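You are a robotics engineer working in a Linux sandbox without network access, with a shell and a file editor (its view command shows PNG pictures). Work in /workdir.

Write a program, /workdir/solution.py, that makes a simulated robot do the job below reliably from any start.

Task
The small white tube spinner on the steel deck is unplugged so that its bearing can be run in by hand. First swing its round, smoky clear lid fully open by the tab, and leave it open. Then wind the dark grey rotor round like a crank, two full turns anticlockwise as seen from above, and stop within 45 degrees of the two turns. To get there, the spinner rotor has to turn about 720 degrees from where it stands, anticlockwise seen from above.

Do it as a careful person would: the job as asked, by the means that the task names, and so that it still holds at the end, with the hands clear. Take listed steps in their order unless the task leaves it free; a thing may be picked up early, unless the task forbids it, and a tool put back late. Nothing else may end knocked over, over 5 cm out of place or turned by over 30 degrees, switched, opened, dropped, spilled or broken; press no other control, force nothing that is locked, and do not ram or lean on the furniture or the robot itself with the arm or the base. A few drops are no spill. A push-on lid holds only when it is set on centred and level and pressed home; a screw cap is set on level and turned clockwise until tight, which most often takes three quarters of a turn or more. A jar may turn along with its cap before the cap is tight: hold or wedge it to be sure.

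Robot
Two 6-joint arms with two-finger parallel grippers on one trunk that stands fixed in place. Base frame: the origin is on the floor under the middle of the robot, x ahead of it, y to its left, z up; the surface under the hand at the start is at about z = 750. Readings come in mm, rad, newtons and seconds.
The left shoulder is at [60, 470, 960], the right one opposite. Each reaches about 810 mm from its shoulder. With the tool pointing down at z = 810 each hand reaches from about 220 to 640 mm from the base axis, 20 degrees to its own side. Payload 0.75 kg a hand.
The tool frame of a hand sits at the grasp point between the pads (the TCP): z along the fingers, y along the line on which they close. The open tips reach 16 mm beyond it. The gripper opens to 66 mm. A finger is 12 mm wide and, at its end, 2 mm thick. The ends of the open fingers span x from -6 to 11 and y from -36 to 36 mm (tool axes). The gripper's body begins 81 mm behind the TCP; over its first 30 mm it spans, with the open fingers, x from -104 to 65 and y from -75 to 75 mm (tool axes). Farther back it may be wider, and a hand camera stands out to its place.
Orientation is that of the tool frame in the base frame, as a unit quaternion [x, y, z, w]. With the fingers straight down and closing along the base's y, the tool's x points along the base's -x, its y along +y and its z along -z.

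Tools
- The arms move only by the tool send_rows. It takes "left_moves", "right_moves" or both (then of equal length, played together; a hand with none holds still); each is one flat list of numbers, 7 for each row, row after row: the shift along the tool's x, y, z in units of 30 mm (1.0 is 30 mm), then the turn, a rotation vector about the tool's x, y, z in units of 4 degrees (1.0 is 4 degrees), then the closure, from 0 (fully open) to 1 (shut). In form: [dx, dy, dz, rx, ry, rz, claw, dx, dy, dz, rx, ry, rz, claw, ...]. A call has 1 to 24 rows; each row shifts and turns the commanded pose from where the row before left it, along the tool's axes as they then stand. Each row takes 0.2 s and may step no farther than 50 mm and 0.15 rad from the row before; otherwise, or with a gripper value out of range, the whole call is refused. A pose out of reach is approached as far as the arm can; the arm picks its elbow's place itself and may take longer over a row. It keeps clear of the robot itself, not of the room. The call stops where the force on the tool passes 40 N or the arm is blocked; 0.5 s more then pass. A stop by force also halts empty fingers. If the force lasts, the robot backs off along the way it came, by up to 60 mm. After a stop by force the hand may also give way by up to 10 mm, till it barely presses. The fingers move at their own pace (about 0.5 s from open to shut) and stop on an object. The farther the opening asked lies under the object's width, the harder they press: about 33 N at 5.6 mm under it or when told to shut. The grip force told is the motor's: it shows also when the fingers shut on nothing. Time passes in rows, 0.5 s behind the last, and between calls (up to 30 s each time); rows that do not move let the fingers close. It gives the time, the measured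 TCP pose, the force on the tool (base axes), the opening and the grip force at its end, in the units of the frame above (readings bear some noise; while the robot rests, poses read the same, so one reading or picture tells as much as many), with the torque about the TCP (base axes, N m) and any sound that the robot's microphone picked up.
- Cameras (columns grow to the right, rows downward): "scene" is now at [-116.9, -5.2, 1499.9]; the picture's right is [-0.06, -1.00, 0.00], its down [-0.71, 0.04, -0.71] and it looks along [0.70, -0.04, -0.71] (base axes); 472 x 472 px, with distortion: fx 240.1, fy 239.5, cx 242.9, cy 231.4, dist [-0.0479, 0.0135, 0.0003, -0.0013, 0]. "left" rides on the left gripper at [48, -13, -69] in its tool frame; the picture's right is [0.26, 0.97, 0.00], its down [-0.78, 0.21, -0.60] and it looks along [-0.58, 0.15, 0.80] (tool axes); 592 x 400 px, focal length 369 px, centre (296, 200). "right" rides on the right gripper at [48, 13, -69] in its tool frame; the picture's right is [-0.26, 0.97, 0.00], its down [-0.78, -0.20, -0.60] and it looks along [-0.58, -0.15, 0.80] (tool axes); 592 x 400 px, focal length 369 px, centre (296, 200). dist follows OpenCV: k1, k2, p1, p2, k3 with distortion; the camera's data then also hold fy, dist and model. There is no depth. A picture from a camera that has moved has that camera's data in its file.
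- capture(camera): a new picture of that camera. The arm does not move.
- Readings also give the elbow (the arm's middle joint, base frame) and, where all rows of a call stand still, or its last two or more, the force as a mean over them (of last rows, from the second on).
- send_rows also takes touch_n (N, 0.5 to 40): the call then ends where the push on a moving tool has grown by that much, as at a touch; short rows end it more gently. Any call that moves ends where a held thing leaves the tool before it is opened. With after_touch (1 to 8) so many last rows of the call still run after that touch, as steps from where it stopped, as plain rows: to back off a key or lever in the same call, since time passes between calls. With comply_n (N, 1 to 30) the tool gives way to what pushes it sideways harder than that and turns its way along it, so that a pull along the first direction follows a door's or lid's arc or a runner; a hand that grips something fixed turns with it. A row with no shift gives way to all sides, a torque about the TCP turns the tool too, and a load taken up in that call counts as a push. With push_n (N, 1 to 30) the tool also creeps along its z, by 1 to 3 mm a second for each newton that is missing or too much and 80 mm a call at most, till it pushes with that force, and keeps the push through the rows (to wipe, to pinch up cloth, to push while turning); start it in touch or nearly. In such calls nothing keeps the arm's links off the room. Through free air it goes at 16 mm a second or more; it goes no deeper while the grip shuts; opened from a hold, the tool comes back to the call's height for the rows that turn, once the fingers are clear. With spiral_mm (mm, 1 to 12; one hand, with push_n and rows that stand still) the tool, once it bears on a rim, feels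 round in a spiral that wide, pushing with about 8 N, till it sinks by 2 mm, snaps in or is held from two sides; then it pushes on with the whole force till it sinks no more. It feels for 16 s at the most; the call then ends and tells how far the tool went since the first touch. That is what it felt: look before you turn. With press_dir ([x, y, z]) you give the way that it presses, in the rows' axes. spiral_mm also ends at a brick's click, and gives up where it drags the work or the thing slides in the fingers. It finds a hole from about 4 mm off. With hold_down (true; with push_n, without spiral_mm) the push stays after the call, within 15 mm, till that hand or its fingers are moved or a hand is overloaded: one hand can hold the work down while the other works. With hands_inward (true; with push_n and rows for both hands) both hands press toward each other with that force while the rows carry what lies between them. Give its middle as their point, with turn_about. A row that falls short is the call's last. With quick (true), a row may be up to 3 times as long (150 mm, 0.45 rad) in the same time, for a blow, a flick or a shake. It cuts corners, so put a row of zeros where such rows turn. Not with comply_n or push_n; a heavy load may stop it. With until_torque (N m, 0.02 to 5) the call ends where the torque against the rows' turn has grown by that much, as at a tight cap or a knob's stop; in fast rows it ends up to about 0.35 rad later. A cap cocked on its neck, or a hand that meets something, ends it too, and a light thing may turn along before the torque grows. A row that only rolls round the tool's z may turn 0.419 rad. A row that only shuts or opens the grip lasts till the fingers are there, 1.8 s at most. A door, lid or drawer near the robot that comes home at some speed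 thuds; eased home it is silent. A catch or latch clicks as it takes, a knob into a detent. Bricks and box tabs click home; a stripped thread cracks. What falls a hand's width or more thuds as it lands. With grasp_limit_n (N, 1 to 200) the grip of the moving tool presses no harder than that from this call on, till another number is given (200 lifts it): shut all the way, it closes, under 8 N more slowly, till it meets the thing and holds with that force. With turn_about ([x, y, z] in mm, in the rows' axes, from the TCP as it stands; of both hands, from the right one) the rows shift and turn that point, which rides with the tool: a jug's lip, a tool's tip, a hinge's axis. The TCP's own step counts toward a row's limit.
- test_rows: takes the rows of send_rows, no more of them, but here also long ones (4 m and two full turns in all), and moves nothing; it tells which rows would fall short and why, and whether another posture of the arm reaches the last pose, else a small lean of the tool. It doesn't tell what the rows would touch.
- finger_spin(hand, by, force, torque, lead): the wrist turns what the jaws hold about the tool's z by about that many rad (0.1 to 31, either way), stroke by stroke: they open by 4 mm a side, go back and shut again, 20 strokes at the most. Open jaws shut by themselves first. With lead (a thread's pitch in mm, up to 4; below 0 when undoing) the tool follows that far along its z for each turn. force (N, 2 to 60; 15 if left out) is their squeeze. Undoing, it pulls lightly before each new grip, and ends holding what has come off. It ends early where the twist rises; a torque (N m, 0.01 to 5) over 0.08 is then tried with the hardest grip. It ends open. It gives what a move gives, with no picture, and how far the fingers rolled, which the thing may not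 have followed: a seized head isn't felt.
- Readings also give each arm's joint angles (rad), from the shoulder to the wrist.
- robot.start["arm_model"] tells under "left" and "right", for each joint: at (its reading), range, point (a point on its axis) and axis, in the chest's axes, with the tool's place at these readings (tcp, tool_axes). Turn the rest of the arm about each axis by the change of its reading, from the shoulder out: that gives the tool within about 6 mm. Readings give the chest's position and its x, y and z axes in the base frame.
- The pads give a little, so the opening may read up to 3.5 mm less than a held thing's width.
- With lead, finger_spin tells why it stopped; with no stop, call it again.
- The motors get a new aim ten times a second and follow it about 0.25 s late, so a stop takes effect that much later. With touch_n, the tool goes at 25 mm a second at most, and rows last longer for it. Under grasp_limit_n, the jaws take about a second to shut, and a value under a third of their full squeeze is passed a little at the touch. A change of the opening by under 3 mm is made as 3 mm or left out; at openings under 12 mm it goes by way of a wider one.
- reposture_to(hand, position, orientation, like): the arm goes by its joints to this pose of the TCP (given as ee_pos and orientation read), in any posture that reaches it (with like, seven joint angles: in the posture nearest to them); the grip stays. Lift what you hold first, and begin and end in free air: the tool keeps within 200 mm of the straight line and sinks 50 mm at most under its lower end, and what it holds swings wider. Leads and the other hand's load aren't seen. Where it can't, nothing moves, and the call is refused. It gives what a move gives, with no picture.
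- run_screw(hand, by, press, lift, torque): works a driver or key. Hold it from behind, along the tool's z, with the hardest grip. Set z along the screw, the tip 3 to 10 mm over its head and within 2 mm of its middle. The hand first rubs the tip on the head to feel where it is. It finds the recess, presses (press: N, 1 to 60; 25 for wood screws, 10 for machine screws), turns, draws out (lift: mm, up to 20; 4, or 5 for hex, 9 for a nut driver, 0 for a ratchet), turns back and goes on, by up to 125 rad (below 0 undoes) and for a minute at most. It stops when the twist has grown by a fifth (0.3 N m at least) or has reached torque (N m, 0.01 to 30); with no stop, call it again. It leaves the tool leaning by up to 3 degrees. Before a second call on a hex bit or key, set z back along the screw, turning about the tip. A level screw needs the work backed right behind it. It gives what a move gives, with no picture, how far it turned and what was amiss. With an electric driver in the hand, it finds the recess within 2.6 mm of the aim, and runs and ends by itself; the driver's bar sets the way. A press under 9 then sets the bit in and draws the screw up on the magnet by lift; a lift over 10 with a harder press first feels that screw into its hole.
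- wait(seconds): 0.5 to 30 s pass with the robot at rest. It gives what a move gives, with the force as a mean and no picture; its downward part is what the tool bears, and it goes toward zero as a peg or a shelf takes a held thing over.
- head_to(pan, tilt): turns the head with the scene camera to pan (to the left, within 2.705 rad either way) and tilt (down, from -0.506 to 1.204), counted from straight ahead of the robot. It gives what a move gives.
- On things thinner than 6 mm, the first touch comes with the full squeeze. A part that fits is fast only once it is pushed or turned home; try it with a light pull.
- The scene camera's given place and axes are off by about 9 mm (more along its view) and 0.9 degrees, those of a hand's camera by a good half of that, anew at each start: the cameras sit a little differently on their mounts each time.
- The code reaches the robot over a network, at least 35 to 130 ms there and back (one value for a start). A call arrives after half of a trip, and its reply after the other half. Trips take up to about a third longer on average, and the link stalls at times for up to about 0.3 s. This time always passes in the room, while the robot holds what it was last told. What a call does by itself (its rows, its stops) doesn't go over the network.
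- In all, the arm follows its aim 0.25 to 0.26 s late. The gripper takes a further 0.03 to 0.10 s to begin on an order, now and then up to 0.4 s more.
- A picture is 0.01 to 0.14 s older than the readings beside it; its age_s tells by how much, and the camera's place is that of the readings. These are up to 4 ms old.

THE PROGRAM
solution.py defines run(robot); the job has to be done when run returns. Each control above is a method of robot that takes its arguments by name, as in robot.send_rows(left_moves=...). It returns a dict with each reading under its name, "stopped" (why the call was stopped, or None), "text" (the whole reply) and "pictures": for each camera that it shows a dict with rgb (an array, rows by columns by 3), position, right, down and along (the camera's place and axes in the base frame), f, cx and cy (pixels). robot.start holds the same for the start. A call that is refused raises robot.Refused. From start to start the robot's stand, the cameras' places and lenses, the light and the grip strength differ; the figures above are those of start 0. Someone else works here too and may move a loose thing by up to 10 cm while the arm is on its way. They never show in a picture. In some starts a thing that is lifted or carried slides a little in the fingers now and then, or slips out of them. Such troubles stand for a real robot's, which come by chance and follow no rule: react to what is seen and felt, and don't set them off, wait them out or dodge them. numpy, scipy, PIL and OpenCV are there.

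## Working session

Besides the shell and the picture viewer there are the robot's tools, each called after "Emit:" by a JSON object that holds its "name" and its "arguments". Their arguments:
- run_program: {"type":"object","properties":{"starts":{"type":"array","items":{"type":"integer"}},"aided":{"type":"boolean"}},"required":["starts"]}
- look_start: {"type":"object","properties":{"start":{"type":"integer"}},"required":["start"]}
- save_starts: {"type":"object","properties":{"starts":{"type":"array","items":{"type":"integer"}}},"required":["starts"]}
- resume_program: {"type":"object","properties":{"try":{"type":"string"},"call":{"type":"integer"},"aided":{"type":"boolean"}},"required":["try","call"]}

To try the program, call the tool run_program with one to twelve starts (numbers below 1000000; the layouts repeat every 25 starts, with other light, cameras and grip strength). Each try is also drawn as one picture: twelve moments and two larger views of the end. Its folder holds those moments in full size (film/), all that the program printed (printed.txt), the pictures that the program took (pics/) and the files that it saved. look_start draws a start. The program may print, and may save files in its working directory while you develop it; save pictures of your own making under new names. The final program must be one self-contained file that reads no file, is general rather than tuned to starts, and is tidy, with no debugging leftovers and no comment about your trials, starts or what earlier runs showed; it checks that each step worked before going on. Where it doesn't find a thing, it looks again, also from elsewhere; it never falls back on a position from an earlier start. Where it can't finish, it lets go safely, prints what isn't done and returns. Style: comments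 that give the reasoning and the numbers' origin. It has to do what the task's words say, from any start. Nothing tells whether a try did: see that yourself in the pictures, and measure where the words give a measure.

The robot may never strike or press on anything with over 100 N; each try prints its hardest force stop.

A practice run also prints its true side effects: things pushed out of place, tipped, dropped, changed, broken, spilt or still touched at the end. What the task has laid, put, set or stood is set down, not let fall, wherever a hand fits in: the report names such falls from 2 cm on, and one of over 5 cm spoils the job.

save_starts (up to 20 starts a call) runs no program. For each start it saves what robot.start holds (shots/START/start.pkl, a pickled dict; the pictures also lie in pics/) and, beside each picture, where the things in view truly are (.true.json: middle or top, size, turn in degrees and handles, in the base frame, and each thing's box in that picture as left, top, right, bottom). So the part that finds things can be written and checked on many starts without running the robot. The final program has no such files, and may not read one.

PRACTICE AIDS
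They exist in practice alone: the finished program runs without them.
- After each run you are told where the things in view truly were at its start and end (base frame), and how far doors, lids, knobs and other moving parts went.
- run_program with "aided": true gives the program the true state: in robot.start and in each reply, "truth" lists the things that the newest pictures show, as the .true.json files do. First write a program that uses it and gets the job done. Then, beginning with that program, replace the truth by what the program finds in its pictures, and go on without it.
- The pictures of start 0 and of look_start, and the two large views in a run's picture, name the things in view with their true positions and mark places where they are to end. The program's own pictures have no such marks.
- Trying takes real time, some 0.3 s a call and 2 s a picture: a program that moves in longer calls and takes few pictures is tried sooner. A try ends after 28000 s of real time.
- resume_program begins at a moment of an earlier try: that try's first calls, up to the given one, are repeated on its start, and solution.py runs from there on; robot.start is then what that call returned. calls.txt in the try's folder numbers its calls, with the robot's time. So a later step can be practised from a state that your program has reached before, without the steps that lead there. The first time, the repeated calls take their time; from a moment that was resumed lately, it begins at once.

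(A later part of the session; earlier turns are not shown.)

Emit:
{"name": "run_program", "arguments": {"starts": [700,701,702,803,804,812,906,907,917,61250,61259,61273], "aided": false}}

```text
start 700: the program ran to its end; ended at 229 s after 148 calls; force stops 0; side effects: none; picture: runs/016_start700/film.png
truly, at the start (base frame, mm): spinner lid middle [500.0, -3.0, 861.0], turned to -0.0 degrees (shut 0.0, open 105.0); spinner rotor middle [500.0, 0.0, 825.0], turned to 0.0 degrees (shut 0.0, open 360.0); tube spinner cord middle [450.0, 160.0, 764.0]; tube spinner plug middle [440.0, 250.0, 769.0], turned -84.0 degrees; tube spinner middle [500.0, -25.0, 781.0], turned -90.0 degrees
truly, at the end (base frame, mm): spinner lid middle [492.0, 133.0, 873.0], turned to 105.0 degrees (shut 0.0, open 105.0); spinner rotor middle [498.0, 3.0, 825.0], turned to 718.1 degrees (shut 0.0, open 360.0); tube spinner plug middle [440.0, 251.0, 769.0], turned -84.0 degrees; tube spinner cord middle [444.0, 162.0, 764.0]; spin button middle [543.0, -93.0, 819.0], slid to -0.0 (shut 0.0, open 3.0); mixer platform hood middle [586.0, 481.0, 872.0], turned to -0.0 degrees (shut 0.0, open 140.0); tube spinner middle [499.0, -22.0, 781.0], turned -87.0 degrees; tube cap middle [607.0, -353.0, 797.0], turned -120.0 degrees; tube cap middle [620.0, -251.0, 797.0], turned -75.0 degrees; tube cap middle [616.0, -161.0, 797.0], turned -112.0 degrees
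truly, parts that move: spinner lid turns from 0 (shut) to 105 (open) degrees: -0 at the start, -0 to 105 on the way, 105 at the end; spinner rotor turns from 0 (shut) to 360 (open) degrees: 0 at the start, 0 to 718.1 on the way, 718.1 at the end; mixer platform hood turns from 0 (shut) to 140 (open) degrees: -0 at the start, -0 to -0 on the way, -0 at the end; vortexer mode dial turns from 0 (shut) to 90 (open) degrees: 0 at the start, 0 to 0 on the way, 0 at the end; vortexer cup slides from 0 (shut) to 3 (open) mm: -0 at the start, -0 to -0 on the way, -0 at the end; spin button slides from 0 (shut) to 3 (open) mm: -0 at the start, -0 to -0 on the way, -0 at the end; tube drawer slides from 0 (shut) to 360 (open) mm: 0 at the start, 0 to 0 on the way, 0 at the end; fetch button slides from 0 (shut) to 3 (open) mm: -0 at the start, -0 to -0 on the way, -0 at the end
Done: the lid is fully open and the rotor is wound by 717 degrees.

start 701: the program ran to its end; ended at 242 s after 148 calls; force stops 0; side effects: none; picture: runs/016_start701/film.png
truly, at the start (base frame, mm): spinner lid middle [450.0, 97.0, 861.0], turned to -0.0 degrees (shut 0.0, open 105.0); spinner rotor middle [450.0, 100.0, 825.0], turned to 0.0 degrees (shut 0.0, open 360.0); spin button middle [490.0, 2.0, 819.0], slid to -0.0 (shut 0.0, open 3.0); tube spinner middle [450.0, 75.0, 781.0], turned -90.0 degrees; tube spinner cord middle [400.0, 260.0, 764.0]; tube spinner plug middle [390.0, 350.0, 769.0], turned -84.0 degrees; tube cap middle [566.0, -62.0, 797.0], turned -112.0 degrees; sample tube middle [566.0, -62.0, 775.0], turned -112.0 degrees; tube cap middle [570.0, -151.0, 797.0], turned -75.0 degrees; tube cap middle [603.0, -78.0, 797.0], turned -90.0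 degrees; sample tube middle [570.0, -151.0, 775.0], turned -75.0 degrees; tube cap middle [620.0, -59.0, 797.0], turned -88.0 degrees; sample tube middle [603.0, -78.0, 775.0], turned -90.0 degrees; tube cap middle [621.0, -95.0, 797.0], turned -101.0 degrees; tube cap middle [622.0, -113.0, 797.0], turned -64.0 degrees; tube rack middle [595.0, -105.0, 763.0], turned -87.0 degrees
truly, at the end (base frame, mm): spinner lid middle [449.0, 230.0, 873.0], turned to 105.0 degrees (shut 0.0, open 105.0); spinner rotor middle [450.0, 101.0, 825.0], turned to 718.9 degrees (shut 0.0, open 360.0); tube spinner plug middle [390.0, 350.0, 769.0], turned -84.0 degrees; tube spinner cord middle [399.0, 260.0, 764.0]; tube spinner middle [451.0, 76.0, 781.0], turned -89.0 degrees; tube cap middle [557.0, -253.0, 797.0], turned -120.0 degrees; sample tube middle [557.0, -253.0, 775.0], turned -120.0 degrees; tube cap middle [570.0, -151.0, 797.0], turned -75.0 degrees; spin button middle [491.0, 3.0, 819.0], slid to -0.0 (shut 0.0, open 3.0); tube cap middle [611.0, -258.0, 797.0], turned -83.0 degrees; sample tube middle [570.0, -151.0, 775.0], turned -75.0 degrees; tube cap middle [603.0, -347.0, 797.0], turned -96.0 degrees; tube rack middle [580.0, -300.0, 763.0], turned -95.0 degrees; tube cap middle [566.0, -62.0, 797.0], turned -112.0 degrees; expired sample tube middle [611.0, -258.0, 775.0], turned -83.0 degrees
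truly, parts that move: spinner lid turns from 0 (shut) to 105 (open) degrees: -0 at the start, -0 to 105 on the way, 105 at the end; spinner rotor turns from 0 (shut) to 360 (open) degrees: 0 at the start, 0 to 718.9 on the way, 718.9 at the end; spin button slides from 0 (shut) to 3 (open) mm: -0 at the start, -0 to -0 on the way, -0 at the end; mixer start button slides from 0 (shut) to 3 (open) mm: -0 at the start, -0 to -0 on the way, -0 at the end; vortexer mode dial turns from 0 (shut) to 90 (open) degrees: 0 at the start, 0 to 0 on the way, 0 at the end; vortexer cup slides from 0 (shut) to 3 (open) mm: -0 at the start, -0 to -0 on the way, -0 at the end; mixer platform hood turns from 0 (shut) to 140 (open) degrees: -0 at the start, -0 to -0 on the way, -0 at the end; mixer platform slides from -5 (shut) to 5 (open) mm: 0 at the start, 0 to 0 on the way, 0 at the end
Done: the lid is fully open and the rotor is wound by 718 degrees.

start 702: the program ran to its end; ended at 251 s after 147 calls; force stops 0; side effects: none; picture: runs/016_start702/film.png
truly, at the start (base frame, mm): spinner lid middle [450.0, 47.0, 861.0], turned to -0.0 degrees (shut 0.0, open 105.0); spinner rotor middle [450.0, 50.0, 825.0], turned to 0.0 degrees (shut 0.0, open 360.0); spin button middle [490.0, -48.0, 819.0], slid to -0.0 (shut 0.0, open 3.0); tube spinner cord middle [400.0, 210.0, 764.0]; tube spinner plug middle [390.0, 300.0, 769.0], turned -84.0 degrees; tube spinner middle [450.0, 25.0, 781.0], turned -90.0 degrees; tube cap middle [566.0, -111.0, 797.0], turned -112.0 degrees; sample tube middle [566.0, -111.0, 775.0], turned -112.0 degrees; tube cap middle [570.0, -201.0, 797.0], turned -75.0 degrees; tube cap middle [603.0, -128.0, 797.0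], turned -90.0 degrees; mixer start button middle [540.0, 420.0, 807.0], slid to -0.0 (shut 0.0, open 3.0); sample tube middle [570.0, -201.0, 775.0], turned -75.0 degrees; tube cap middle [620.0, -109.0, 797.0], turned -88.0 degrees
truly, at the end (base frame, mm): spinner lid middle [450.0, 180.0, 873.0], turned to 105.0 degrees (shut 0.0, open 105.0); spinner rotor middle [450.0, 50.0, 825.0], turned to 716.9 degrees (shut 0.0, open 360.0); tube spinner plug middle [390.0, 300.0, 769.0], turned -84.0 degrees; tube spinner cord middle [400.0, 210.0, 764.0]; tube cap middle [557.0, -303.0, 797.0], turned -120.0 degrees; spin button middle [490.0, -48.0, 819.0], slid to -0.0 (shut 0.0, open 3.0); tube cap middle [570.0, -201.0, 797.0], turned -75.0 degrees; sample tube middle [557.0, -303.0, 775.0], turned -120.0 degrees; tube spinner middle [450.0, 25.0, 781.0], turned -90.0 degrees; sample tube middle [570.0, -201.0, 775.0], turned -75.0 degrees; tube cap middle [566.0, -111.0, 797.0], turned -112.0 degrees; mixer platform hood middle [536.0, 531.0, 872.0], turned to -0.0 degrees (shut 0.0, open 140.0); tube cap middle [611.0, -308.0, 797.0], turned -83.0 degrees; sample tube middle [566.0, -111.0, 775.0], turned -112.0 degrees; tube rack middle [580.0, -350.0, 763.0], turned -95.0 degrees; tube cap middle [603.0, -128.0, 797.0], turned -90.0 degrees
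truly, parts that move: spinner lid turns from 0 (shut) to 105 (open) degrees: -0 at the start, -0 to 105 on the way, 105 at the end; spinner rotor turns from 0 (shut) to 360 (open) degrees: 0 at the start, 0 to 716.9 on the way, 716.9 at the end; spin button slides from 0 (shut) to 3 (open) mm: -0 at the start, -0 to -0 on the way, -0 at the end; mixer start button slides from 0 (shut) to 3 (open) mm: -0 at the start, -0 to -0 on the way, -0 at the end; mixer platform hood turns from 0 (shut) to 140 (open) degrees: -0 at the start, -0 to -0 on the way, -0 at the end; vortexer mode dial turns from 0 (shut) to 90 (open) degrees: 0 at the start, 0 to 0 on the way, 0 at the end; vortexer cup slides from 0 (shut) to 3 (open) mm: -0 at the start, -0 to -0 on the way, -0 at the end; mixer platform slides from -5 (shut) to 5 (open) mm: 0 at the start, 0 to 0 on the way, 0 at the end
Done: the lid is fully open and the rotor is wound by 717 degrees.

start 803: the program ran to its end; ended at 230 s after 146 calls; force stops 0; side effects: none; picture: runs/016_start803/film.png
truly, at the start (base frame, mm): spinner lid middle [500.0, -3.0, 861.0], turned to -0.0 degrees (shut 0.0, open 105.0); spinner rotor middle [500.0, 0.0, 825.0], turned to 0.0 degrees (shut 0.0, open 360.0); tube spinner plug middle [440.0, 250.0, 769.0], turned -84.0 degrees; tube spinner cord middle [450.0, 160.0, 764.0]; spin button middle [540.0, -98.0, 819.0], slid to -0.0 (shut 0.0, open 3.0); tube spinner middle [500.0, -25.0, 781.0], turned -90.0 degrees; mixer start button middle [590.0, 370.0, 807.0], slid to -0.0 (shut 0.0, open 3.0); tube cap middle [616.0, -162.0, 797.0], turned -112.0 degrees
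truly, at the end (base frame, mm): spinner lid middle [499.0, 130.0, 873.0], turned to 105.0 degrees (shut 0.0, open 105.0); spinner rotor middle [500.0, 0.0, 825.0], turned to 714.2 degrees (shut 0.0, open 360.0); tube spinner plug middle [440.0, 250.0, 769.0], turned -84.0 degrees; tube spinner cord middle [449.0, 160.0, 764.0]; spin button middle [541.0, -97.0, 819.0], slid to -0.0 (shut 0.0, open 3.0); mixer platform hood middle [586.0, 481.0, 872.0], turned to -0.0 degrees (shut 0.0, open 140.0); tube spinner middle [501.0, -25.0, 781.0], turned -89.0 degrees; tube cap middle [607.0, -353.0, 797.0], turned -120.0 degrees; tube cap middle [620.0, -251.0, 797.0], turned -75.0 degrees; tube cap middle [616.0, -162.0, 797.0], turned -112.0 degrees
truly, parts that move: spinner lid turns from 0 (shut) to 105 (open) degrees: -0 at the start, -0 to 105 on the way, 105 at the end; spinner rotor turns from 0 (shut) to 360 (open) degrees: 0 at the start, 0 to 714.2 on the way, 714.2 at the end; spin button slides from 0 (shut) to 3 (open) mm: -0 at the start, -0 to -0 on the way, -0 at the end; mixer start button slides from 0 (shut) to 3 (open) mm: -0 at the start, -0 to -0 on the way, -0 at the end; mixer platform hood turns from 0 (shut) to 140 (open) degrees: -0 at the start, -0 to -0 on the way, -0 at the end; vortexer mode dial turns from 0 (shut) to 90 (open) degrees: 0 at the start, 0 to 0 on the way, 0 at the end; vortexer cup slides from 0 (shut) to 3 (open) mm: -0 at the start, -0 to -0 on the way, -0 at the end; mixer platform slides from -5 (shut) to 5 (open) mm: 0 at the start, 0 to 0 on the way, 0 at the end
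Done: the lid is fully open and the rotor is wound by 715 degrees.

start 804: the program ran to its end; ended at 240 s after 148 calls; force stops 0; side effects: none; picture: runs/016_start804/film.png
truly, at the start (base frame, mm): spinner lid middle [450.0, 97.0, 861.0], turned to -0.0 degrees (shut 0.0, open 105.0); spinner rotor middle [450.0, 100.0, 825.0], turned to 0.0 degrees (shut 0.0, open 360.0); tube spinner plug middle [390.0, 350.0, 769.0], turned -84.0 degrees; tube spinner cord middle [400.0, 260.0, 764.0]; spin button middle [490.0, 2.0, 819.0], slid to -0.0 (shut 0.0, open 3.0); tube spinner middle [450.0, 75.0, 781.0], turned -90.0 degrees; mixer platform hood middle [536.0, 581.0, 872.0], turned to -0.0 degrees (shut 0.0, open 140.0); tube cap middle [566.0, -62.0, 797.0], turned -112.0 degrees; vortexer mode dial middle [632.0, 92.0, 817.0], turned to 0.0 degrees (shut 0.0, open 90.0); tube cap middle [570.0, -151.0, 797.0], turned -75.0 degrees; sample tube middle [566.0, -62.0, 775.0], turned -112.0 degrees; tube cap middle [603.0, -78.0, 797.0], turned -90.0 degrees; sample tube middle [570.0, -151.0, 775.0], turned -75.0 degrees; belt pulley middle [690.0, 589.0, 1042.0], turned to 0.0 degrees (shut 0.0, open 360.0); mixer platform middle [558.0, 600.0, 822.0], slid to 0.0 (shut -5.0, open 5.0); tube cap middle [620.0, -59.0, 797.0], turned -88.0 degrees
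truly, at the end (base frame, mm): spinner lid middle [444.0, 231.0, 873.0], turned to 105.0 degrees (shut 0.0, open 105.0); spinner rotor middle [447.0, 102.0, 825.0], turned to 716.3 degrees (shut 0.0, open 360.0); tube spinner plug middle [390.0, 350.0, 769.0], turned -84.0 degrees; tube spinner cord middle [395.0, 262.0, 764.0]; tube spinner middle [448.0, 77.0, 781.0], turned -88.0 degrees; tube cap middle [557.0, -253.0, 797.0], turned -120.0 degrees; sample tube middle [557.0, -253.0, 775.0], turned -120.0 degrees; tube cap middle [570.0, -151.0, 797.0], turned -75.0 degrees; spin button middle [490.0, 5.0, 819.0], slid to -0.0 (shut 0.0, open 3.0); tube cap middle [611.0, -258.0, 797.0], turned -83.0 degrees; sample tube middle [570.0, -151.0, 775.0], turned -75.0 degrees; tube cap middle [603.0, -347.0, 797.0], turned -96.0 degrees; tube rack middle [580.0, -300.0, 763.0], turned -95.0 degrees; tube cap middle [566.0, -62.0, 797.0], turned -112.0 degrees; expired sample tube middle [611.0, -258.0, 775.0], turned -83.0 degrees; sample tube middle [603.0, -347.0, 775.0], turned -96.0 degrees
truly, parts that move: spinner lid turns from 0 (shut) to 105 (open) degrees: -0 at the start, -0 to 105 on the way, 105 at the end; spinner rotor turns from 0 (shut) to 360 (open) degrees: 0 at the start, 0 to 716.3 on the way, 716.3 at the end; spin button slides from 0 (shut) to 3 (open) mm: -0 at the start, -0 to -0 on the way, -0 at the end; mixer platform hood turns from 0 (shut) to 140 (open) degrees: -0 at the start, -0 to -0 on the way, -0 at the end; vortexer mode dial turns from 0 (shut) to 90 (open) degrees: 0 at the start, 0 to 0 on the way, 0 at the end; belt pulley turns from 0 (shut) to 360 (open) degrees: 0 at the start, 0 to 0 on the way, 0 at the end; mixer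 platform slides from -5 (shut) to 5 (open) mm: 0 at the start, 0 to 0 on the way, 0 at the end; vortexer cup slides from 0 (shut) to 3 (open) mm: -0 at the start, -0 to -0 on the way, -0 at the end
Done: the lid is fully open and the rotor is wound by 715 degrees.

start 812: the program ran to its end; ended at 243 s after 148 calls; force stops 0; side effects: none; picture: runs/016_start812/film.png
truly, at the start (base frame, mm): spinner lid middle [450.0, 47.0, 861.0], turned to -0.0 degrees (shut 0.0, open 105.0); spinner rotor middle [450.0, 50.0, 825.0], turned to 0.0 degrees (shut 0.0, open 360.0); spin button middle [490.0, -48.0, 819.0], slid to -0.0 (shut 0.0, open 3.0); tube spinner middle [450.0, 25.0, 781.0], turned -90.0 degrees; tube spinner cord middle [400.0, 210.0, 764.0]; tube spinner plug middle [390.0, 300.0, 769.0], turned -84.0 degrees; tube cap middle [566.0, -112.0, 797.0], turned -112.0 degrees; sample tube middle [566.0, -112.0, 775.0], turned -112.0 degrees; tube cap middle [570.0, -201.0, 797.0], turned -75.0 degrees; tube cap middle [603.0, -128.0, 797.0], turned -90.0 degrees; sample tube middle [570.0, -201.0, 775.0], turned -75.0 degrees; tube cap middle [620.0, -109.0, 797.0], turned -88.0 degrees; sample tube middle [603.0, -128.0, 775.0], turned -90.0 degrees; tube cap middle [621.0, -145.0, 797.0], turned -101.0 degrees; vortexer mode dial middle [632.0, 42.0, 817.0], turned to 0.0 degrees (shut 0.0, open 90.0)
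truly, at the end (base frame, mm): spinner lid middle [450.0, 180.0, 873.0], turned to 105.0 degrees (shut 0.0, open 105.0); spinner rotor middle [450.0, 50.0, 825.0], turned to 718.3 degrees (shut 0.0, open 360.0); tube spinner plug middle [390.0, 300.0, 769.0], turned -84.0 degrees; tube spinner cord middle [400.0, 210.0, 764.0]; spin button middle [490.0, -48.0, 819.0], slid to -0.0 (shut 0.0, open 3.0); tube cap middle [557.0, -303.0, 797.0], turned -120.0 degrees; tube cap middle [570.0, -201.0, 797.0], turned -75.0 degrees; tube spinner middle [450.0, 25.0, 781.0], turned -90.0 degrees; mixer platform hood middle [536.0, 531.0, 872.0], turned to -0.0 degrees (shut 0.0, open 140.0); sample tube middle [557.0, -303.0, 775.0], turned -120.0 degrees; sample tube middle [570.0, -201.0, 775.0], turned -75.0 degrees; tube cap middle [566.0, -112.0, 797.0], turned -112.0 degrees; tube cap middle [611.0, -308.0, 797.0], turned -83.0 degrees; sample tube middle [566.0, -112.0, 775.0], turned -112.0 degrees
truly, parts that move: spinner lid turns from 0 (shut) to 105 (open) degrees: -0 at the start, -0 to 105 on the way, 105 at the end; spinner rotor turns from 0 (shut) to 360 (open) degrees: 0 at the start, 0 to 718.3 on the way, 718.3 at the end; spin button slides from 0 (shut) to 3 (open) mm: -0 at the start, -0 to -0 on the way, -0 at the end; vortexer mode dial turns from 0 (shut) to 90 (open) degrees: 0 at the start, 0 to 0 on the way, 0 at the end; mixer start button slides from 0 (shut) to 3 (open) mm: -0 at the start, -0 to -0 on the way, -0 at the end; mixer platform hood turns from 0 (shut) to 140 (open) degrees: -0 at the start, -0 to -0 on the way, -0 at the end; vortexer cup slides from 0 (shut) to 3 (open) mm: -0 at the start, -0 to -0 on the way, -0 at the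 end; mixer platform slides from -5 (shut) to 5 (open) mm: 0 at the start, 0 to 0 on the way, 0 at the end
Done: the lid is fully open and the rotor is wound by 718 degrees.

start 906: the program ran to its end; ended at 241 s after 149 calls; force stops 0; side effects: none; picture: runs/016_start906/film.png
truly, at the start (base frame, mm): spinner lid middle [500.0, -3.0, 861.0], turned to -0.0 degrees (shut 0.0, open 105.0); spinner rotor middle [500.0, 0.0, 825.0], turned to 0.0 degrees (shut 0.0, open 360.0); tube spinner plug middle [440.0, 250.0, 769.0], turned -84.0 degrees; tube spinner cord middle [450.0, 160.0, 764.0]; spin button middle [540.0, -98.0, 819.0], slid to -0.0 (shut 0.0, open 3.0); tube spinner middle [500.0, -25.0, 781.0], turned -90.0 degrees; mixer start button middle [590.0, 370.0, 807.0], slid to -0.0 (shut 0.0, open 3.0); tube cap middle [616.0, -161.0, 797.0], turned -112.0 degrees
truly, at the end (base frame, mm): spinner lid middle [500.0, 130.0, 873.0], turned to 105.0 degrees (shut 0.0, open 105.0); spinner rotor middle [500.0, 0.0, 825.0], turned to 719.3 degrees (shut 0.0, open 360.0); tube spinner plug middle [440.0, 250.0, 769.0], turned -84.0 degrees; tube spinner cord middle [450.0, 160.0, 764.0]; spin button middle [540.0, -98.0, 819.0], slid to -0.0 (shut 0.0, open 3.0); mixer platform hood middle [586.0, 481.0, 872.0], turned to -0.0 degrees (shut 0.0, open 140.0); tube spinner middle [500.0, -25.0, 781.0], turned -90.0 degrees; tube cap middle [607.0, -353.0, 797.0], turned -120.0 degrees; tube cap middle [620.0, -251.0, 797.0], turned -75.0 degrees; tube cap middle [616.0, -161.0, 797.0], turned -112.0 degrees; sample tube middle [607.0, -353.0, 775.0], turned -120.0 degrees; sample tube middle [620.0, -251.0, 775.0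], turned -75.0 degrees
truly, parts that move: spinner lid turns from 0 (shut) to 105 (open) degrees: -0 at the start, -0 to 105 on the way, 105 at the end; spinner rotor turns from 0 (shut) to 360 (open) degrees: 0 at the start, 0 to 719.3 on the way, 719.3 at the end; spin button slides from 0 (shut) to 3 (open) mm: -0 at the start, -0 to -0 on the way, -0 at the end; mixer start button slides from 0 (shut) to 3 (open) mm: -0 at the start, -0 to -0 on the way, -0 at the end; mixer platform hood turns from 0 (shut) to 140 (open) degrees: -0 at the start, -0 to -0 on the way, -0 at the end; vortexer mode dial turns from 0 (shut) to 90 (open) degrees: 0 at the start, 0 to 0 on the way, 0 at the end; vortexer cup slides from 0 (shut) to 3 (open) mm: -0 at the start, -0 to -0 on the way, -0 at the end; mixer platform slides from -5 (shut) to 5 (open) mm: 0 at the start, 0 to 0 on the way, 0 at the end
Done: the lid is fully open and the rotor is wound by 719 degrees.

start 907: the program ran to its end; ended at 238 s after 147 calls; force stops 0; side effects: none; picture: runs/016_start907/film.png
truly, at the start (base frame, mm): spinner lid middle [450.0, 97.0, 861.0], turned to -0.0 degrees (shut 0.0, open 105.0); spinner rotor middle [450.0, 100.0, 825.0], turned to 0.0 degrees (shut 0.0, open 360.0); spin button middle [490.0, 2.0, 819.0], slid to -0.0 (shut 0.0, open 3.0); tube spinner middle [450.0, 75.0, 781.0], turned -90.0 degrees; tube spinner plug middle [390.0, 350.0, 769.0], turned -84.0 degrees; tube spinner cord middle [400.0, 260.0, 764.0]; tube cap middle [566.0, -62.0, 797.0], turned -112.0 degrees; sample tube middle [566.0, -62.0, 775.0], turned -112.0 degrees; tube cap middle [570.0, -151.0, 797.0], turned -75.0 degrees; tube cap middle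 [603.0, -78.0, 797.0], turned -90.0 degrees; sample tube middle [570.0, -151.0, 775.0], turned -75.0 degrees; mixer start button middle [540.0, 470.0, 807.0], slid to -0.0 (shut 0.0, open 3.0); tube cap middle [620.0, -59.0, 797.0], turned -88.0 degrees; sample tube middle [603.0, -78.0, 775.0], turned -90.0 degrees; tube cap middle [621.0, -95.0, 797.0], turned -101.0 degrees; tube cap middle [622.0, -113.0, 797.0], turned -64.0 degrees
truly, at the end (base frame, mm): spinner lid middle [449.0, 230.0, 873.0], turned to 105.0 degrees (shut 0.0, open 105.0); spinner rotor middle [450.0, 100.0, 825.0], turned to 718.1 degrees (shut 0.0, open 360.0); tube spinner plug middle [390.0, 350.0, 769.0], turned -84.0 degrees; tube spinner cord middle [399.0, 260.0, 764.0]; tube spinner middle [450.0, 75.0, 781.0], turned -90.0 degrees; tube cap middle [557.0, -253.0, 797.0], turned -120.0 degrees; sample tube middle [557.0, -253.0, 775.0], turned -120.0 degrees; tube cap middle [570.0, -151.0, 797.0], turned -75.0 degrees; spin button middle [491.0, 3.0, 819.0], slid to -0.0 (shut 0.0, open 3.0); tube cap middle [611.0, -258.0, 797.0], turned -83.0 degrees; sample tube middle [570.0, -151.0, 775.0], turned -75.0 degrees; tube cap middle [603.0, -347.0, 797.0], turned -96.0 degrees; tube rack middle [580.0, -300.0, 763.0], turned -95.0 degrees; tube cap middle [566.0, -62.0, 797.0], turned -112.0 degrees; expired sample tube middle [611.0, -258.0, 775.0], turned -83.0 degrees
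truly, parts that move: spinner lid turns from 0 (shut) to 105 (open) degrees: -0 at the start, -0 to 105 on the way, 105 at the end; spinner rotor turns from 0 (shut) to 360 (open) degrees: 0 at the start, 0 to 718.1 on the way, 718.1 at the end; spin button slides from 0 (shut) to 3 (open) mm: -0 at the start, -0 to -0 on the way, -0 at the end; mixer start button slides from 0 (shut) to 3 (open) mm: -0 at the start, -0 to -0 on the way, -0 at the end; vortexer mode dial turns from 0 (shut) to 90 (open) degrees: 0 at the start, 0 to 0 on the way, 0 at the end; vortexer cup slides from 0 (shut) to 3 (open) mm: -0 at the start, -0 to -0 on the way, -0 at the end; mixer platform hood turns from 0 (shut) to 140 (open) degrees: -0 at the start, -0 to -0 on the way, -0 at the end; mixer platform slides from -5 (shut) to 5 (open) mm: 0 at the start, 0 to 0 on the way, 0 at the end
Done: the lid is fully open and the rotor is wound by 718 degrees.

start 917: the program ran to its end; ended at 239 s after 147 calls; force stops 0; side effects: none; picture: runs/016_start917/film.png
truly, at the start (base frame, mm): spinner lid middle [450.0, 47.0, 861.0], turned to -0.0 degrees (shut 0.0, open 105.0); spinner rotor middle [450.0, 50.0, 825.0], turned to 0.0 degrees (shut 0.0, open 360.0); spin button middle [490.0, -48.0, 819.0], slid to -0.0 (shut 0.0, open 3.0); tube spinner middle [450.0, 25.0, 781.0], turned -90.0 degrees; tube spinner cord middle [400.0, 210.0, 764.0]; tube spinner plug middle [390.0, 300.0, 769.0], turned -84.0 degrees; tube cap middle [566.0, -112.0, 797.0], turned -112.0 degrees; sample tube middle [566.0, -112.0, 775.0], turned -112.0 degrees; tube cap middle [570.0, -201.0, 797.0], turned -75.0 degrees; tube cap middle [603.0, -128.0, 797.0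], turned -90.0 degrees; sample tube middle [570.0, -201.0, 775.0], turned -75.0 degrees; tube cap middle [620.0, -109.0, 797.0], turned -88.0 degrees; sample tube middle [603.0, -128.0, 775.0], turned -90.0 degrees; tube cap middle [621.0, -145.0, 797.0], turned -101.0 degrees; vortexer mode dial middle [632.0, 42.0, 817.0], turned to 0.0 degrees (shut 0.0, open 90.0); tube cap middle [622.0, -163.0, 797.0], turned -64.0 degrees
truly, at the end (base frame, mm): spinner lid middle [449.0, 180.0, 873.0], turned to 105.0 degrees (shut 0.0, open 105.0); spinner rotor middle [450.0, 50.0, 825.0], turned to 715.2 degrees (shut 0.0, open 360.0); tube spinner plug middle [390.0, 300.0, 769.0], turned -84.0 degrees; tube spinner cord middle [399.0, 210.0, 764.0]; tube cap middle [557.0, -303.0, 797.0], turned -120.0 degrees; spin button middle [491.0, -47.0, 819.0], slid to -0.0 (shut 0.0, open 3.0); tube spinner middle [450.0, 25.0, 781.0], turned -89.0 degrees; tube cap middle [570.0, -201.0, 797.0], turned -75.0 degrees; sample tube middle [557.0, -303.0, 775.0], turned -120.0 degrees; mixer platform hood middle [536.0, 531.0, 872.0], turned to -0.0 degrees (shut 0.0, open 140.0); sample tube middle [570.0, -201.0, 775.0], turned -75.0 degrees; tube cap middle [566.0, -112.0, 797.0], turned -112.0 degrees; tube cap middle [611.0, -308.0, 797.0], turned -83.0 degrees; sample tube middle [566.0, -112.0, 775.0], turned -112.0 degrees; tube rack middle [580.0, -350.0, 763.0], turned -95.0 degrees; tube cap middle [603.0, -128.0, 797.0], turned -90.0 degrees
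truly, parts that move: spinner lid turns from 0 (shut) to 105 (open) degrees: -0 at the start, -0 to 105 on the way, 105 at the end; spinner rotor turns from 0 (shut) to 360 (open) degrees: 0 at the start, 0 to 715.2 on the way, 715.2 at the end; spin button slides from 0 (shut) to 3 (open) mm: -0 at the start, -0 to -0 on the way, -0 at the end; vortexer mode dial turns from 0 (shut) to 90 (open) degrees: 0 at the start, 0 to 0 on the way, 0 at the end; mixer platform hood turns from 0 (shut) to 140 (open) degrees: -0 at the start, -0 to -0 on the way, -0 at the end; vortexer cup slides from 0 (shut) to 3 (open) mm: -0 at the start, -0 to -0 on the way, -0 at the end; mixer platform slides from -5 (shut) to 5 (open) mm: 0 at the start, 0 to 0 on the way, 0 at the end; cell main switch turns from 0 (shut) to 90 (open) degrees: 90 at the start, 90 to 90 on the way, 90 at the end
Done: the lid is fully open and the rotor is wound by 715 degrees.

start 61250: the program ran to its end; ended at 232 s after 146 calls; force stops 0; side effects: none; picture: runs/016_start61250/film.png
truly, at the start (base frame, mm): spinner lid middle [500.0, -3.0, 861.0], turned to -0.0 degrees (shut 0.0, open 105.0); spinner rotor middle [500.0, 0.0, 825.0], turned to 0.0 degrees (shut 0.0, open 360.0); tube spinner plug middle [440.0, 250.0, 769.0], turned -84.0 degrees; tube spinner cord middle [450.0, 160.0, 764.0]; tube spinner middle [500.0, -25.0, 781.0], turned -90.0 degrees; mixer start button middle [590.0, 370.0, 807.0], slid to -0.0 (shut 0.0, open 3.0)
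truly, at the end (base frame, mm): spinner lid middle [497.0, 132.0, 873.0], turned to 105.0 degrees (shut 0.0, open 105.0); spinner rotor middle [502.0, 2.0, 825.0], turned to 721.6 degrees (shut 0.0, open 360.0); tube spinner plug middle [440.0, 250.0, 769.0], turned -84.0 degrees; tube spinner cord middle [448.0, 161.0, 764.0]; spin button middle [545.0, -95.0, 819.0], slid to -0.0 (shut 0.0, open 3.0); mixer platform hood middle [586.0, 481.0, 872.0], turned to -0.0 degrees (shut 0.0, open 140.0); tube spinner middle [502.0, -23.0, 781.0], turned -88.0 degrees; tube cap middle [607.0, -353.0, 797.0], turned -120.0 degrees; tube cap middle [620.0, -251.0, 797.0], turned -75.0 degrees; tube cap middle [616.0, -162.0, 797.0], turned -112.0 degrees
truly, parts that move: spinner lid turns from 0 (shut) to 105 (open) degrees: -0 at the start, -0 to 105 on the way, 105 at the end; spinner rotor turns from 0 (shut) to 360 (open) degrees: 0 at the start, 0 to 721.6 on the way, 721.6 at the end; mixer start button slides from 0 (shut) to 3 (open) mm: -0 at the start, -0 to -0 on the way, -0 at the end; mixer platform hood turns from 0 (shut) to 140 (open) degrees: -0 at the start, -0 to -0 on the way, -0 at the end; vortexer mode dial turns from 0 (shut) to 90 (open) degrees: 0 at the start, 0 to 0 on the way, 0 at the end; vortexer cup slides from 0 (shut) to 3 (open) mm: -0 at the start, -0 to -0 on the way, -0 at the end; spin button slides from 0 (shut) to 3 (open) mm: -0 at the start, -0 to -0 on the way, -0 at the end; tube drawer slides from 0 (shut) to 360 (open) mm: 0 at the start, 0 to 0 on the way, 0 at the end
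Done: the lid is fully open and the rotor is wound by 720 degrees.

start 61259: the program ran to its end; ended at 239 s after 149 calls; force stops 0; side effects: none; picture: runs/016_start61259/film.png
truly, at the start (base frame, mm): spinner lid middle [450.0, 97.0, 861.0], turned to -0.0 degrees (shut 0.0, open 105.0); spinner rotor middle [450.0, 100.0, 825.0], turned to 0.0 degrees (shut 0.0, open 360.0); spin button middle [490.0, 2.0, 819.0], slid to -0.0 (shut 0.0, open 3.0); tube spinner middle [450.0, 75.0, 781.0], turned -90.0 degrees; tube cap middle [566.0, -61.0, 797.0], turned -112.0 degrees; tube spinner cord middle [400.0, 260.0, 764.0]; tube spinner plug middle [390.0, 350.0, 769.0], turned -84.0 degrees; tube cap middle [570.0, -151.0, 797.0], turned -75.0 degrees; sample tube middle [566.0, -61.0, 775.0], turned -112.0 degrees; tube cap middle [603.0, -78.0, 797.0], turned -90.0 degrees; sample tube middle [570.0, -151.0, 775.0], turned -75.0 degrees
truly, at the end (base frame, mm): spinner lid middle [454.0, 231.0, 873.0], turned to 105.0 degrees (shut 0.0, open 105.0); spinner rotor middle [452.0, 101.0, 825.0], turned to 715.8 degrees (shut 0.0, open 360.0); tube spinner plug middle [390.0, 350.0, 769.0], turned -84.0 degrees; tube spinner cord middle [402.0, 260.0, 763.0]; tube spinner middle [451.0, 76.0, 781.0], turned -91.0 degrees; tube cap middle [557.0, -253.0, 797.0], turned -120.0 degrees; sample tube middle [557.0, -253.0, 775.0], turned -120.0 degrees; tube cap middle [570.0, -151.0, 797.0], turned -75.0 degrees; spin button middle [490.0, 2.0, 819.0], slid to -0.0 (shut 0.0, open 3.0); tube cap middle [611.0, -258.0, 797.0], turned -83.0 degrees; sample tube middle [570.0, -151.0, 775.0], turned -75.0 degrees; tube cap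 middle [603.0, -347.0, 797.0], turned -96.0 degrees; tube rack middle [580.0, -300.0, 763.0], turned -95.0 degrees; tube cap middle [566.0, -61.0, 797.0], turned -112.0 degrees; expired sample tube middle [611.0, -258.0, 775.0], turned -83.0 degrees
truly, parts that move: spinner lid turns from 0 (shut) to 105 (open) degrees: -0 at the start, -0 to 105 on the way, 105 at the end; spinner rotor turns from 0 (shut) to 360 (open) degrees: 0 at the start, -0.3 to 715.8 on the way, 715.8 at the end; spin button slides from 0 (shut) to 3 (open) mm: -0 at the start, -0 to -0 on the way, -0 at the end; vortexer mode dial turns from 0 (shut) to 90 (open) degrees: 0 at the start, 0 to 0 on the way, 0 at the end; vortexer cup slides from 0 (shut) to 3 (open) mm: -0 at the start, -0 to -0 on the way, -0 at the end; mixer platform hood turns from 0 (shut) to 140 (open) degrees: -0 at the start, -0 to -0 on the way, -0 at the end; mixer platform slides from -5 (shut) to 5 (open) mm: 0 at the start, 0 to 0 on the way, 0 at the end; warmer temperature dial turns from 0 (shut) to 180 (open) degrees: 0 at the start, 0 to 0 on the way, 0 at the end
Done: the lid is fully open and the rotor is wound by 716 degrees.

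start 61273: the program ran to its end; ended at 243 s after 150 calls; force stops 0; side effects: none; picture: runs/016_start61273/film.png
truly, at the start (base frame, mm): spinner lid middle [450.0, 47.0, 861.0], turned to -0.0 degrees (shut 0.0, open 105.0); spinner rotor middle [450.0, 50.0, 825.0], turned to 0.0 degrees (shut 0.0, open 360.0); spin button middle [490.0, -48.0, 819.0], slid to -0.0 (shut 0.0, open 3.0); tube spinner cord middle [400.0, 210.0, 764.0]; tube spinner plug middle [390.0, 300.0, 769.0], turned -84.0 degrees; tube spinner middle [450.0, 25.0, 781.0], turned -90.0 degrees; tube cap middle [566.0, -112.0, 797.0], turned -112.0 degrees; sample tube middle [566.0, -112.0, 775.0], turned -112.0 degrees; tube cap middle [570.0, -201.0, 797.0], turned -75.0 degrees; tube cap middle [603.0, -128.0, 797.0], turned -90.0 degrees; mixer start button middle [540.0, 420.0, 807.0], slid to -0.0 (shut 0.0, open 3.0); tube cap middle [620.0, -109.0, 797.0], turned -88.0 degrees; vortexer mode dial middle [632.0, 42.0, 817.0], turned to 0.0 degrees (shut 0.0, open 90.0); sample tube middle [570.0, -201.0, 775.0], turned -75.0 degrees; sample tube middle [603.0, -128.0, 775.0], turned -90.0 degrees; tube cap middle [621.0, -145.0, 797.0], turned -101.0 degrees
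truly, at the end (base frame, mm): spinner lid middle [450.0, 180.0, 873.0], turned to 105.0 degrees (shut 0.0, open 105.0); spinner rotor middle [450.0, 50.0, 825.0], turned to 715.3 degrees (shut 0.0, open 360.0); tube spinner plug middle [390.0, 300.0, 769.0], turned -84.0 degrees; tube spinner cord middle [400.0, 210.0, 764.0]; tube cap middle [557.0, -303.0, 797.0], turned -120.0 degrees; spin button middle [490.0, -48.0, 819.0], slid to -0.0 (shut 0.0, open 3.0); tube cap middle [570.0, -201.0, 797.0], turned -75.0 degrees; sample tube middle [557.0, -303.0, 775.0], turned -120.0 degrees; tube spinner middle [450.0, 25.0, 781.0], turned -90.0 degrees; sample tube middle [570.0, -201.0, 775.0], turned -75.0 degrees; tube cap middle [566.0, -112.0, 797.0], turned -112.0 degrees; mixer platform hood middle [536.0, 531.0, 872.0], turned to -0.0 degrees (shut 0.0, open 140.0); tube cap middle [611.0, -308.0, 797.0], turned -83.0 degrees; sample tube middle [566.0, -112.0, 775.0], turned -112.0 degrees; tube rack middle [580.0, -350.0, 763.0], turned -95.0 degrees; tube cap middle [603.0, -128.0, 797.0], turned -90.0 degrees
truly, parts that move: spinner lid turns from 0 (shut) to 105 (open) degrees: -0 at the start, -0 to 105 on the way, 105 at the end; spinner rotor turns from 0 (shut) to 360 (open) degrees: 0 at the start, 0 to 715.3 on the way, 715.3 at the end; spin button slides from 0 (shut) to 3 (open) mm: -0 at the start, -0 to -0 on the way, -0 at the end; mixer start button slides from 0 (shut) to 3 (open) mm: -0 at the start, -0 to -0 on the way, -0 at the end; vortexer mode dial turns from 0 (shut) to 90 (open) degrees: 0 at the start, 0 to 0 on the way, 0 at the end; mixer platform hood turns from 0 (shut) to 140 (open) degrees: -0 at the start, -0 to -0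 on the way, -0 at the end; vortexer cup slides from 0 (shut) to 3 (open) mm: -0 at the start, -0 to -0 on the way, -0 at the end; mixer platform slides from -5 (shut) to 5 (open) mm: 0 at the start, 0 to 0 on the way, 0 at the end
Done: the lid is fully open and the rotor is wound by 715 degrees.
```

View /workdir/runs/016_start700/film.png

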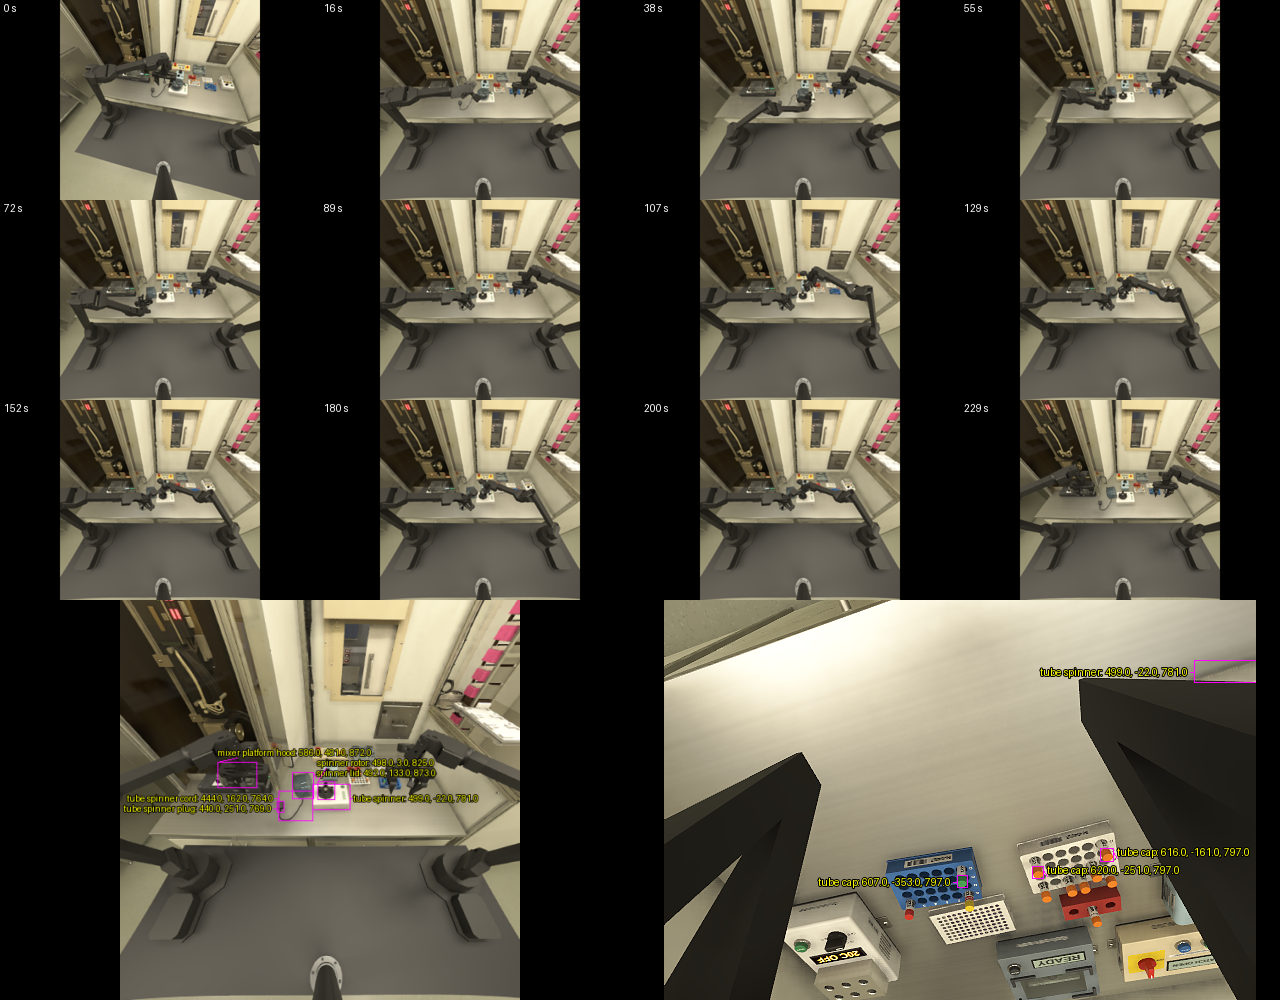

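```bash
cd /workdir; md5sum solution.py runs/016_start700/solution.py; cat runs/016_*/printed.txt | sort | uniq -c
```

```text
c5e177fb176f6ba5ddd76e2867f2552d  solution.py
c5e177fb176f6ba5ddd76e2867f2552d  runs/016_start700/solution.py
      4 Done: the lid is fully open and the rotor is wound by 715 degrees.
      1 Done: the lid is fully open and the rotor is wound by 716 degrees.
      2 Done: the lid is fully open and the rotor is wound by 717 degrees.
      3 Done: the lid is fully open and the rotor is wound by 718 degrees.
      1 Done: the lid is fully open and the rotor is wound by 719 degrees.
      1 Done: the lid is fully open and the rotor is wound by 720 degrees.
```

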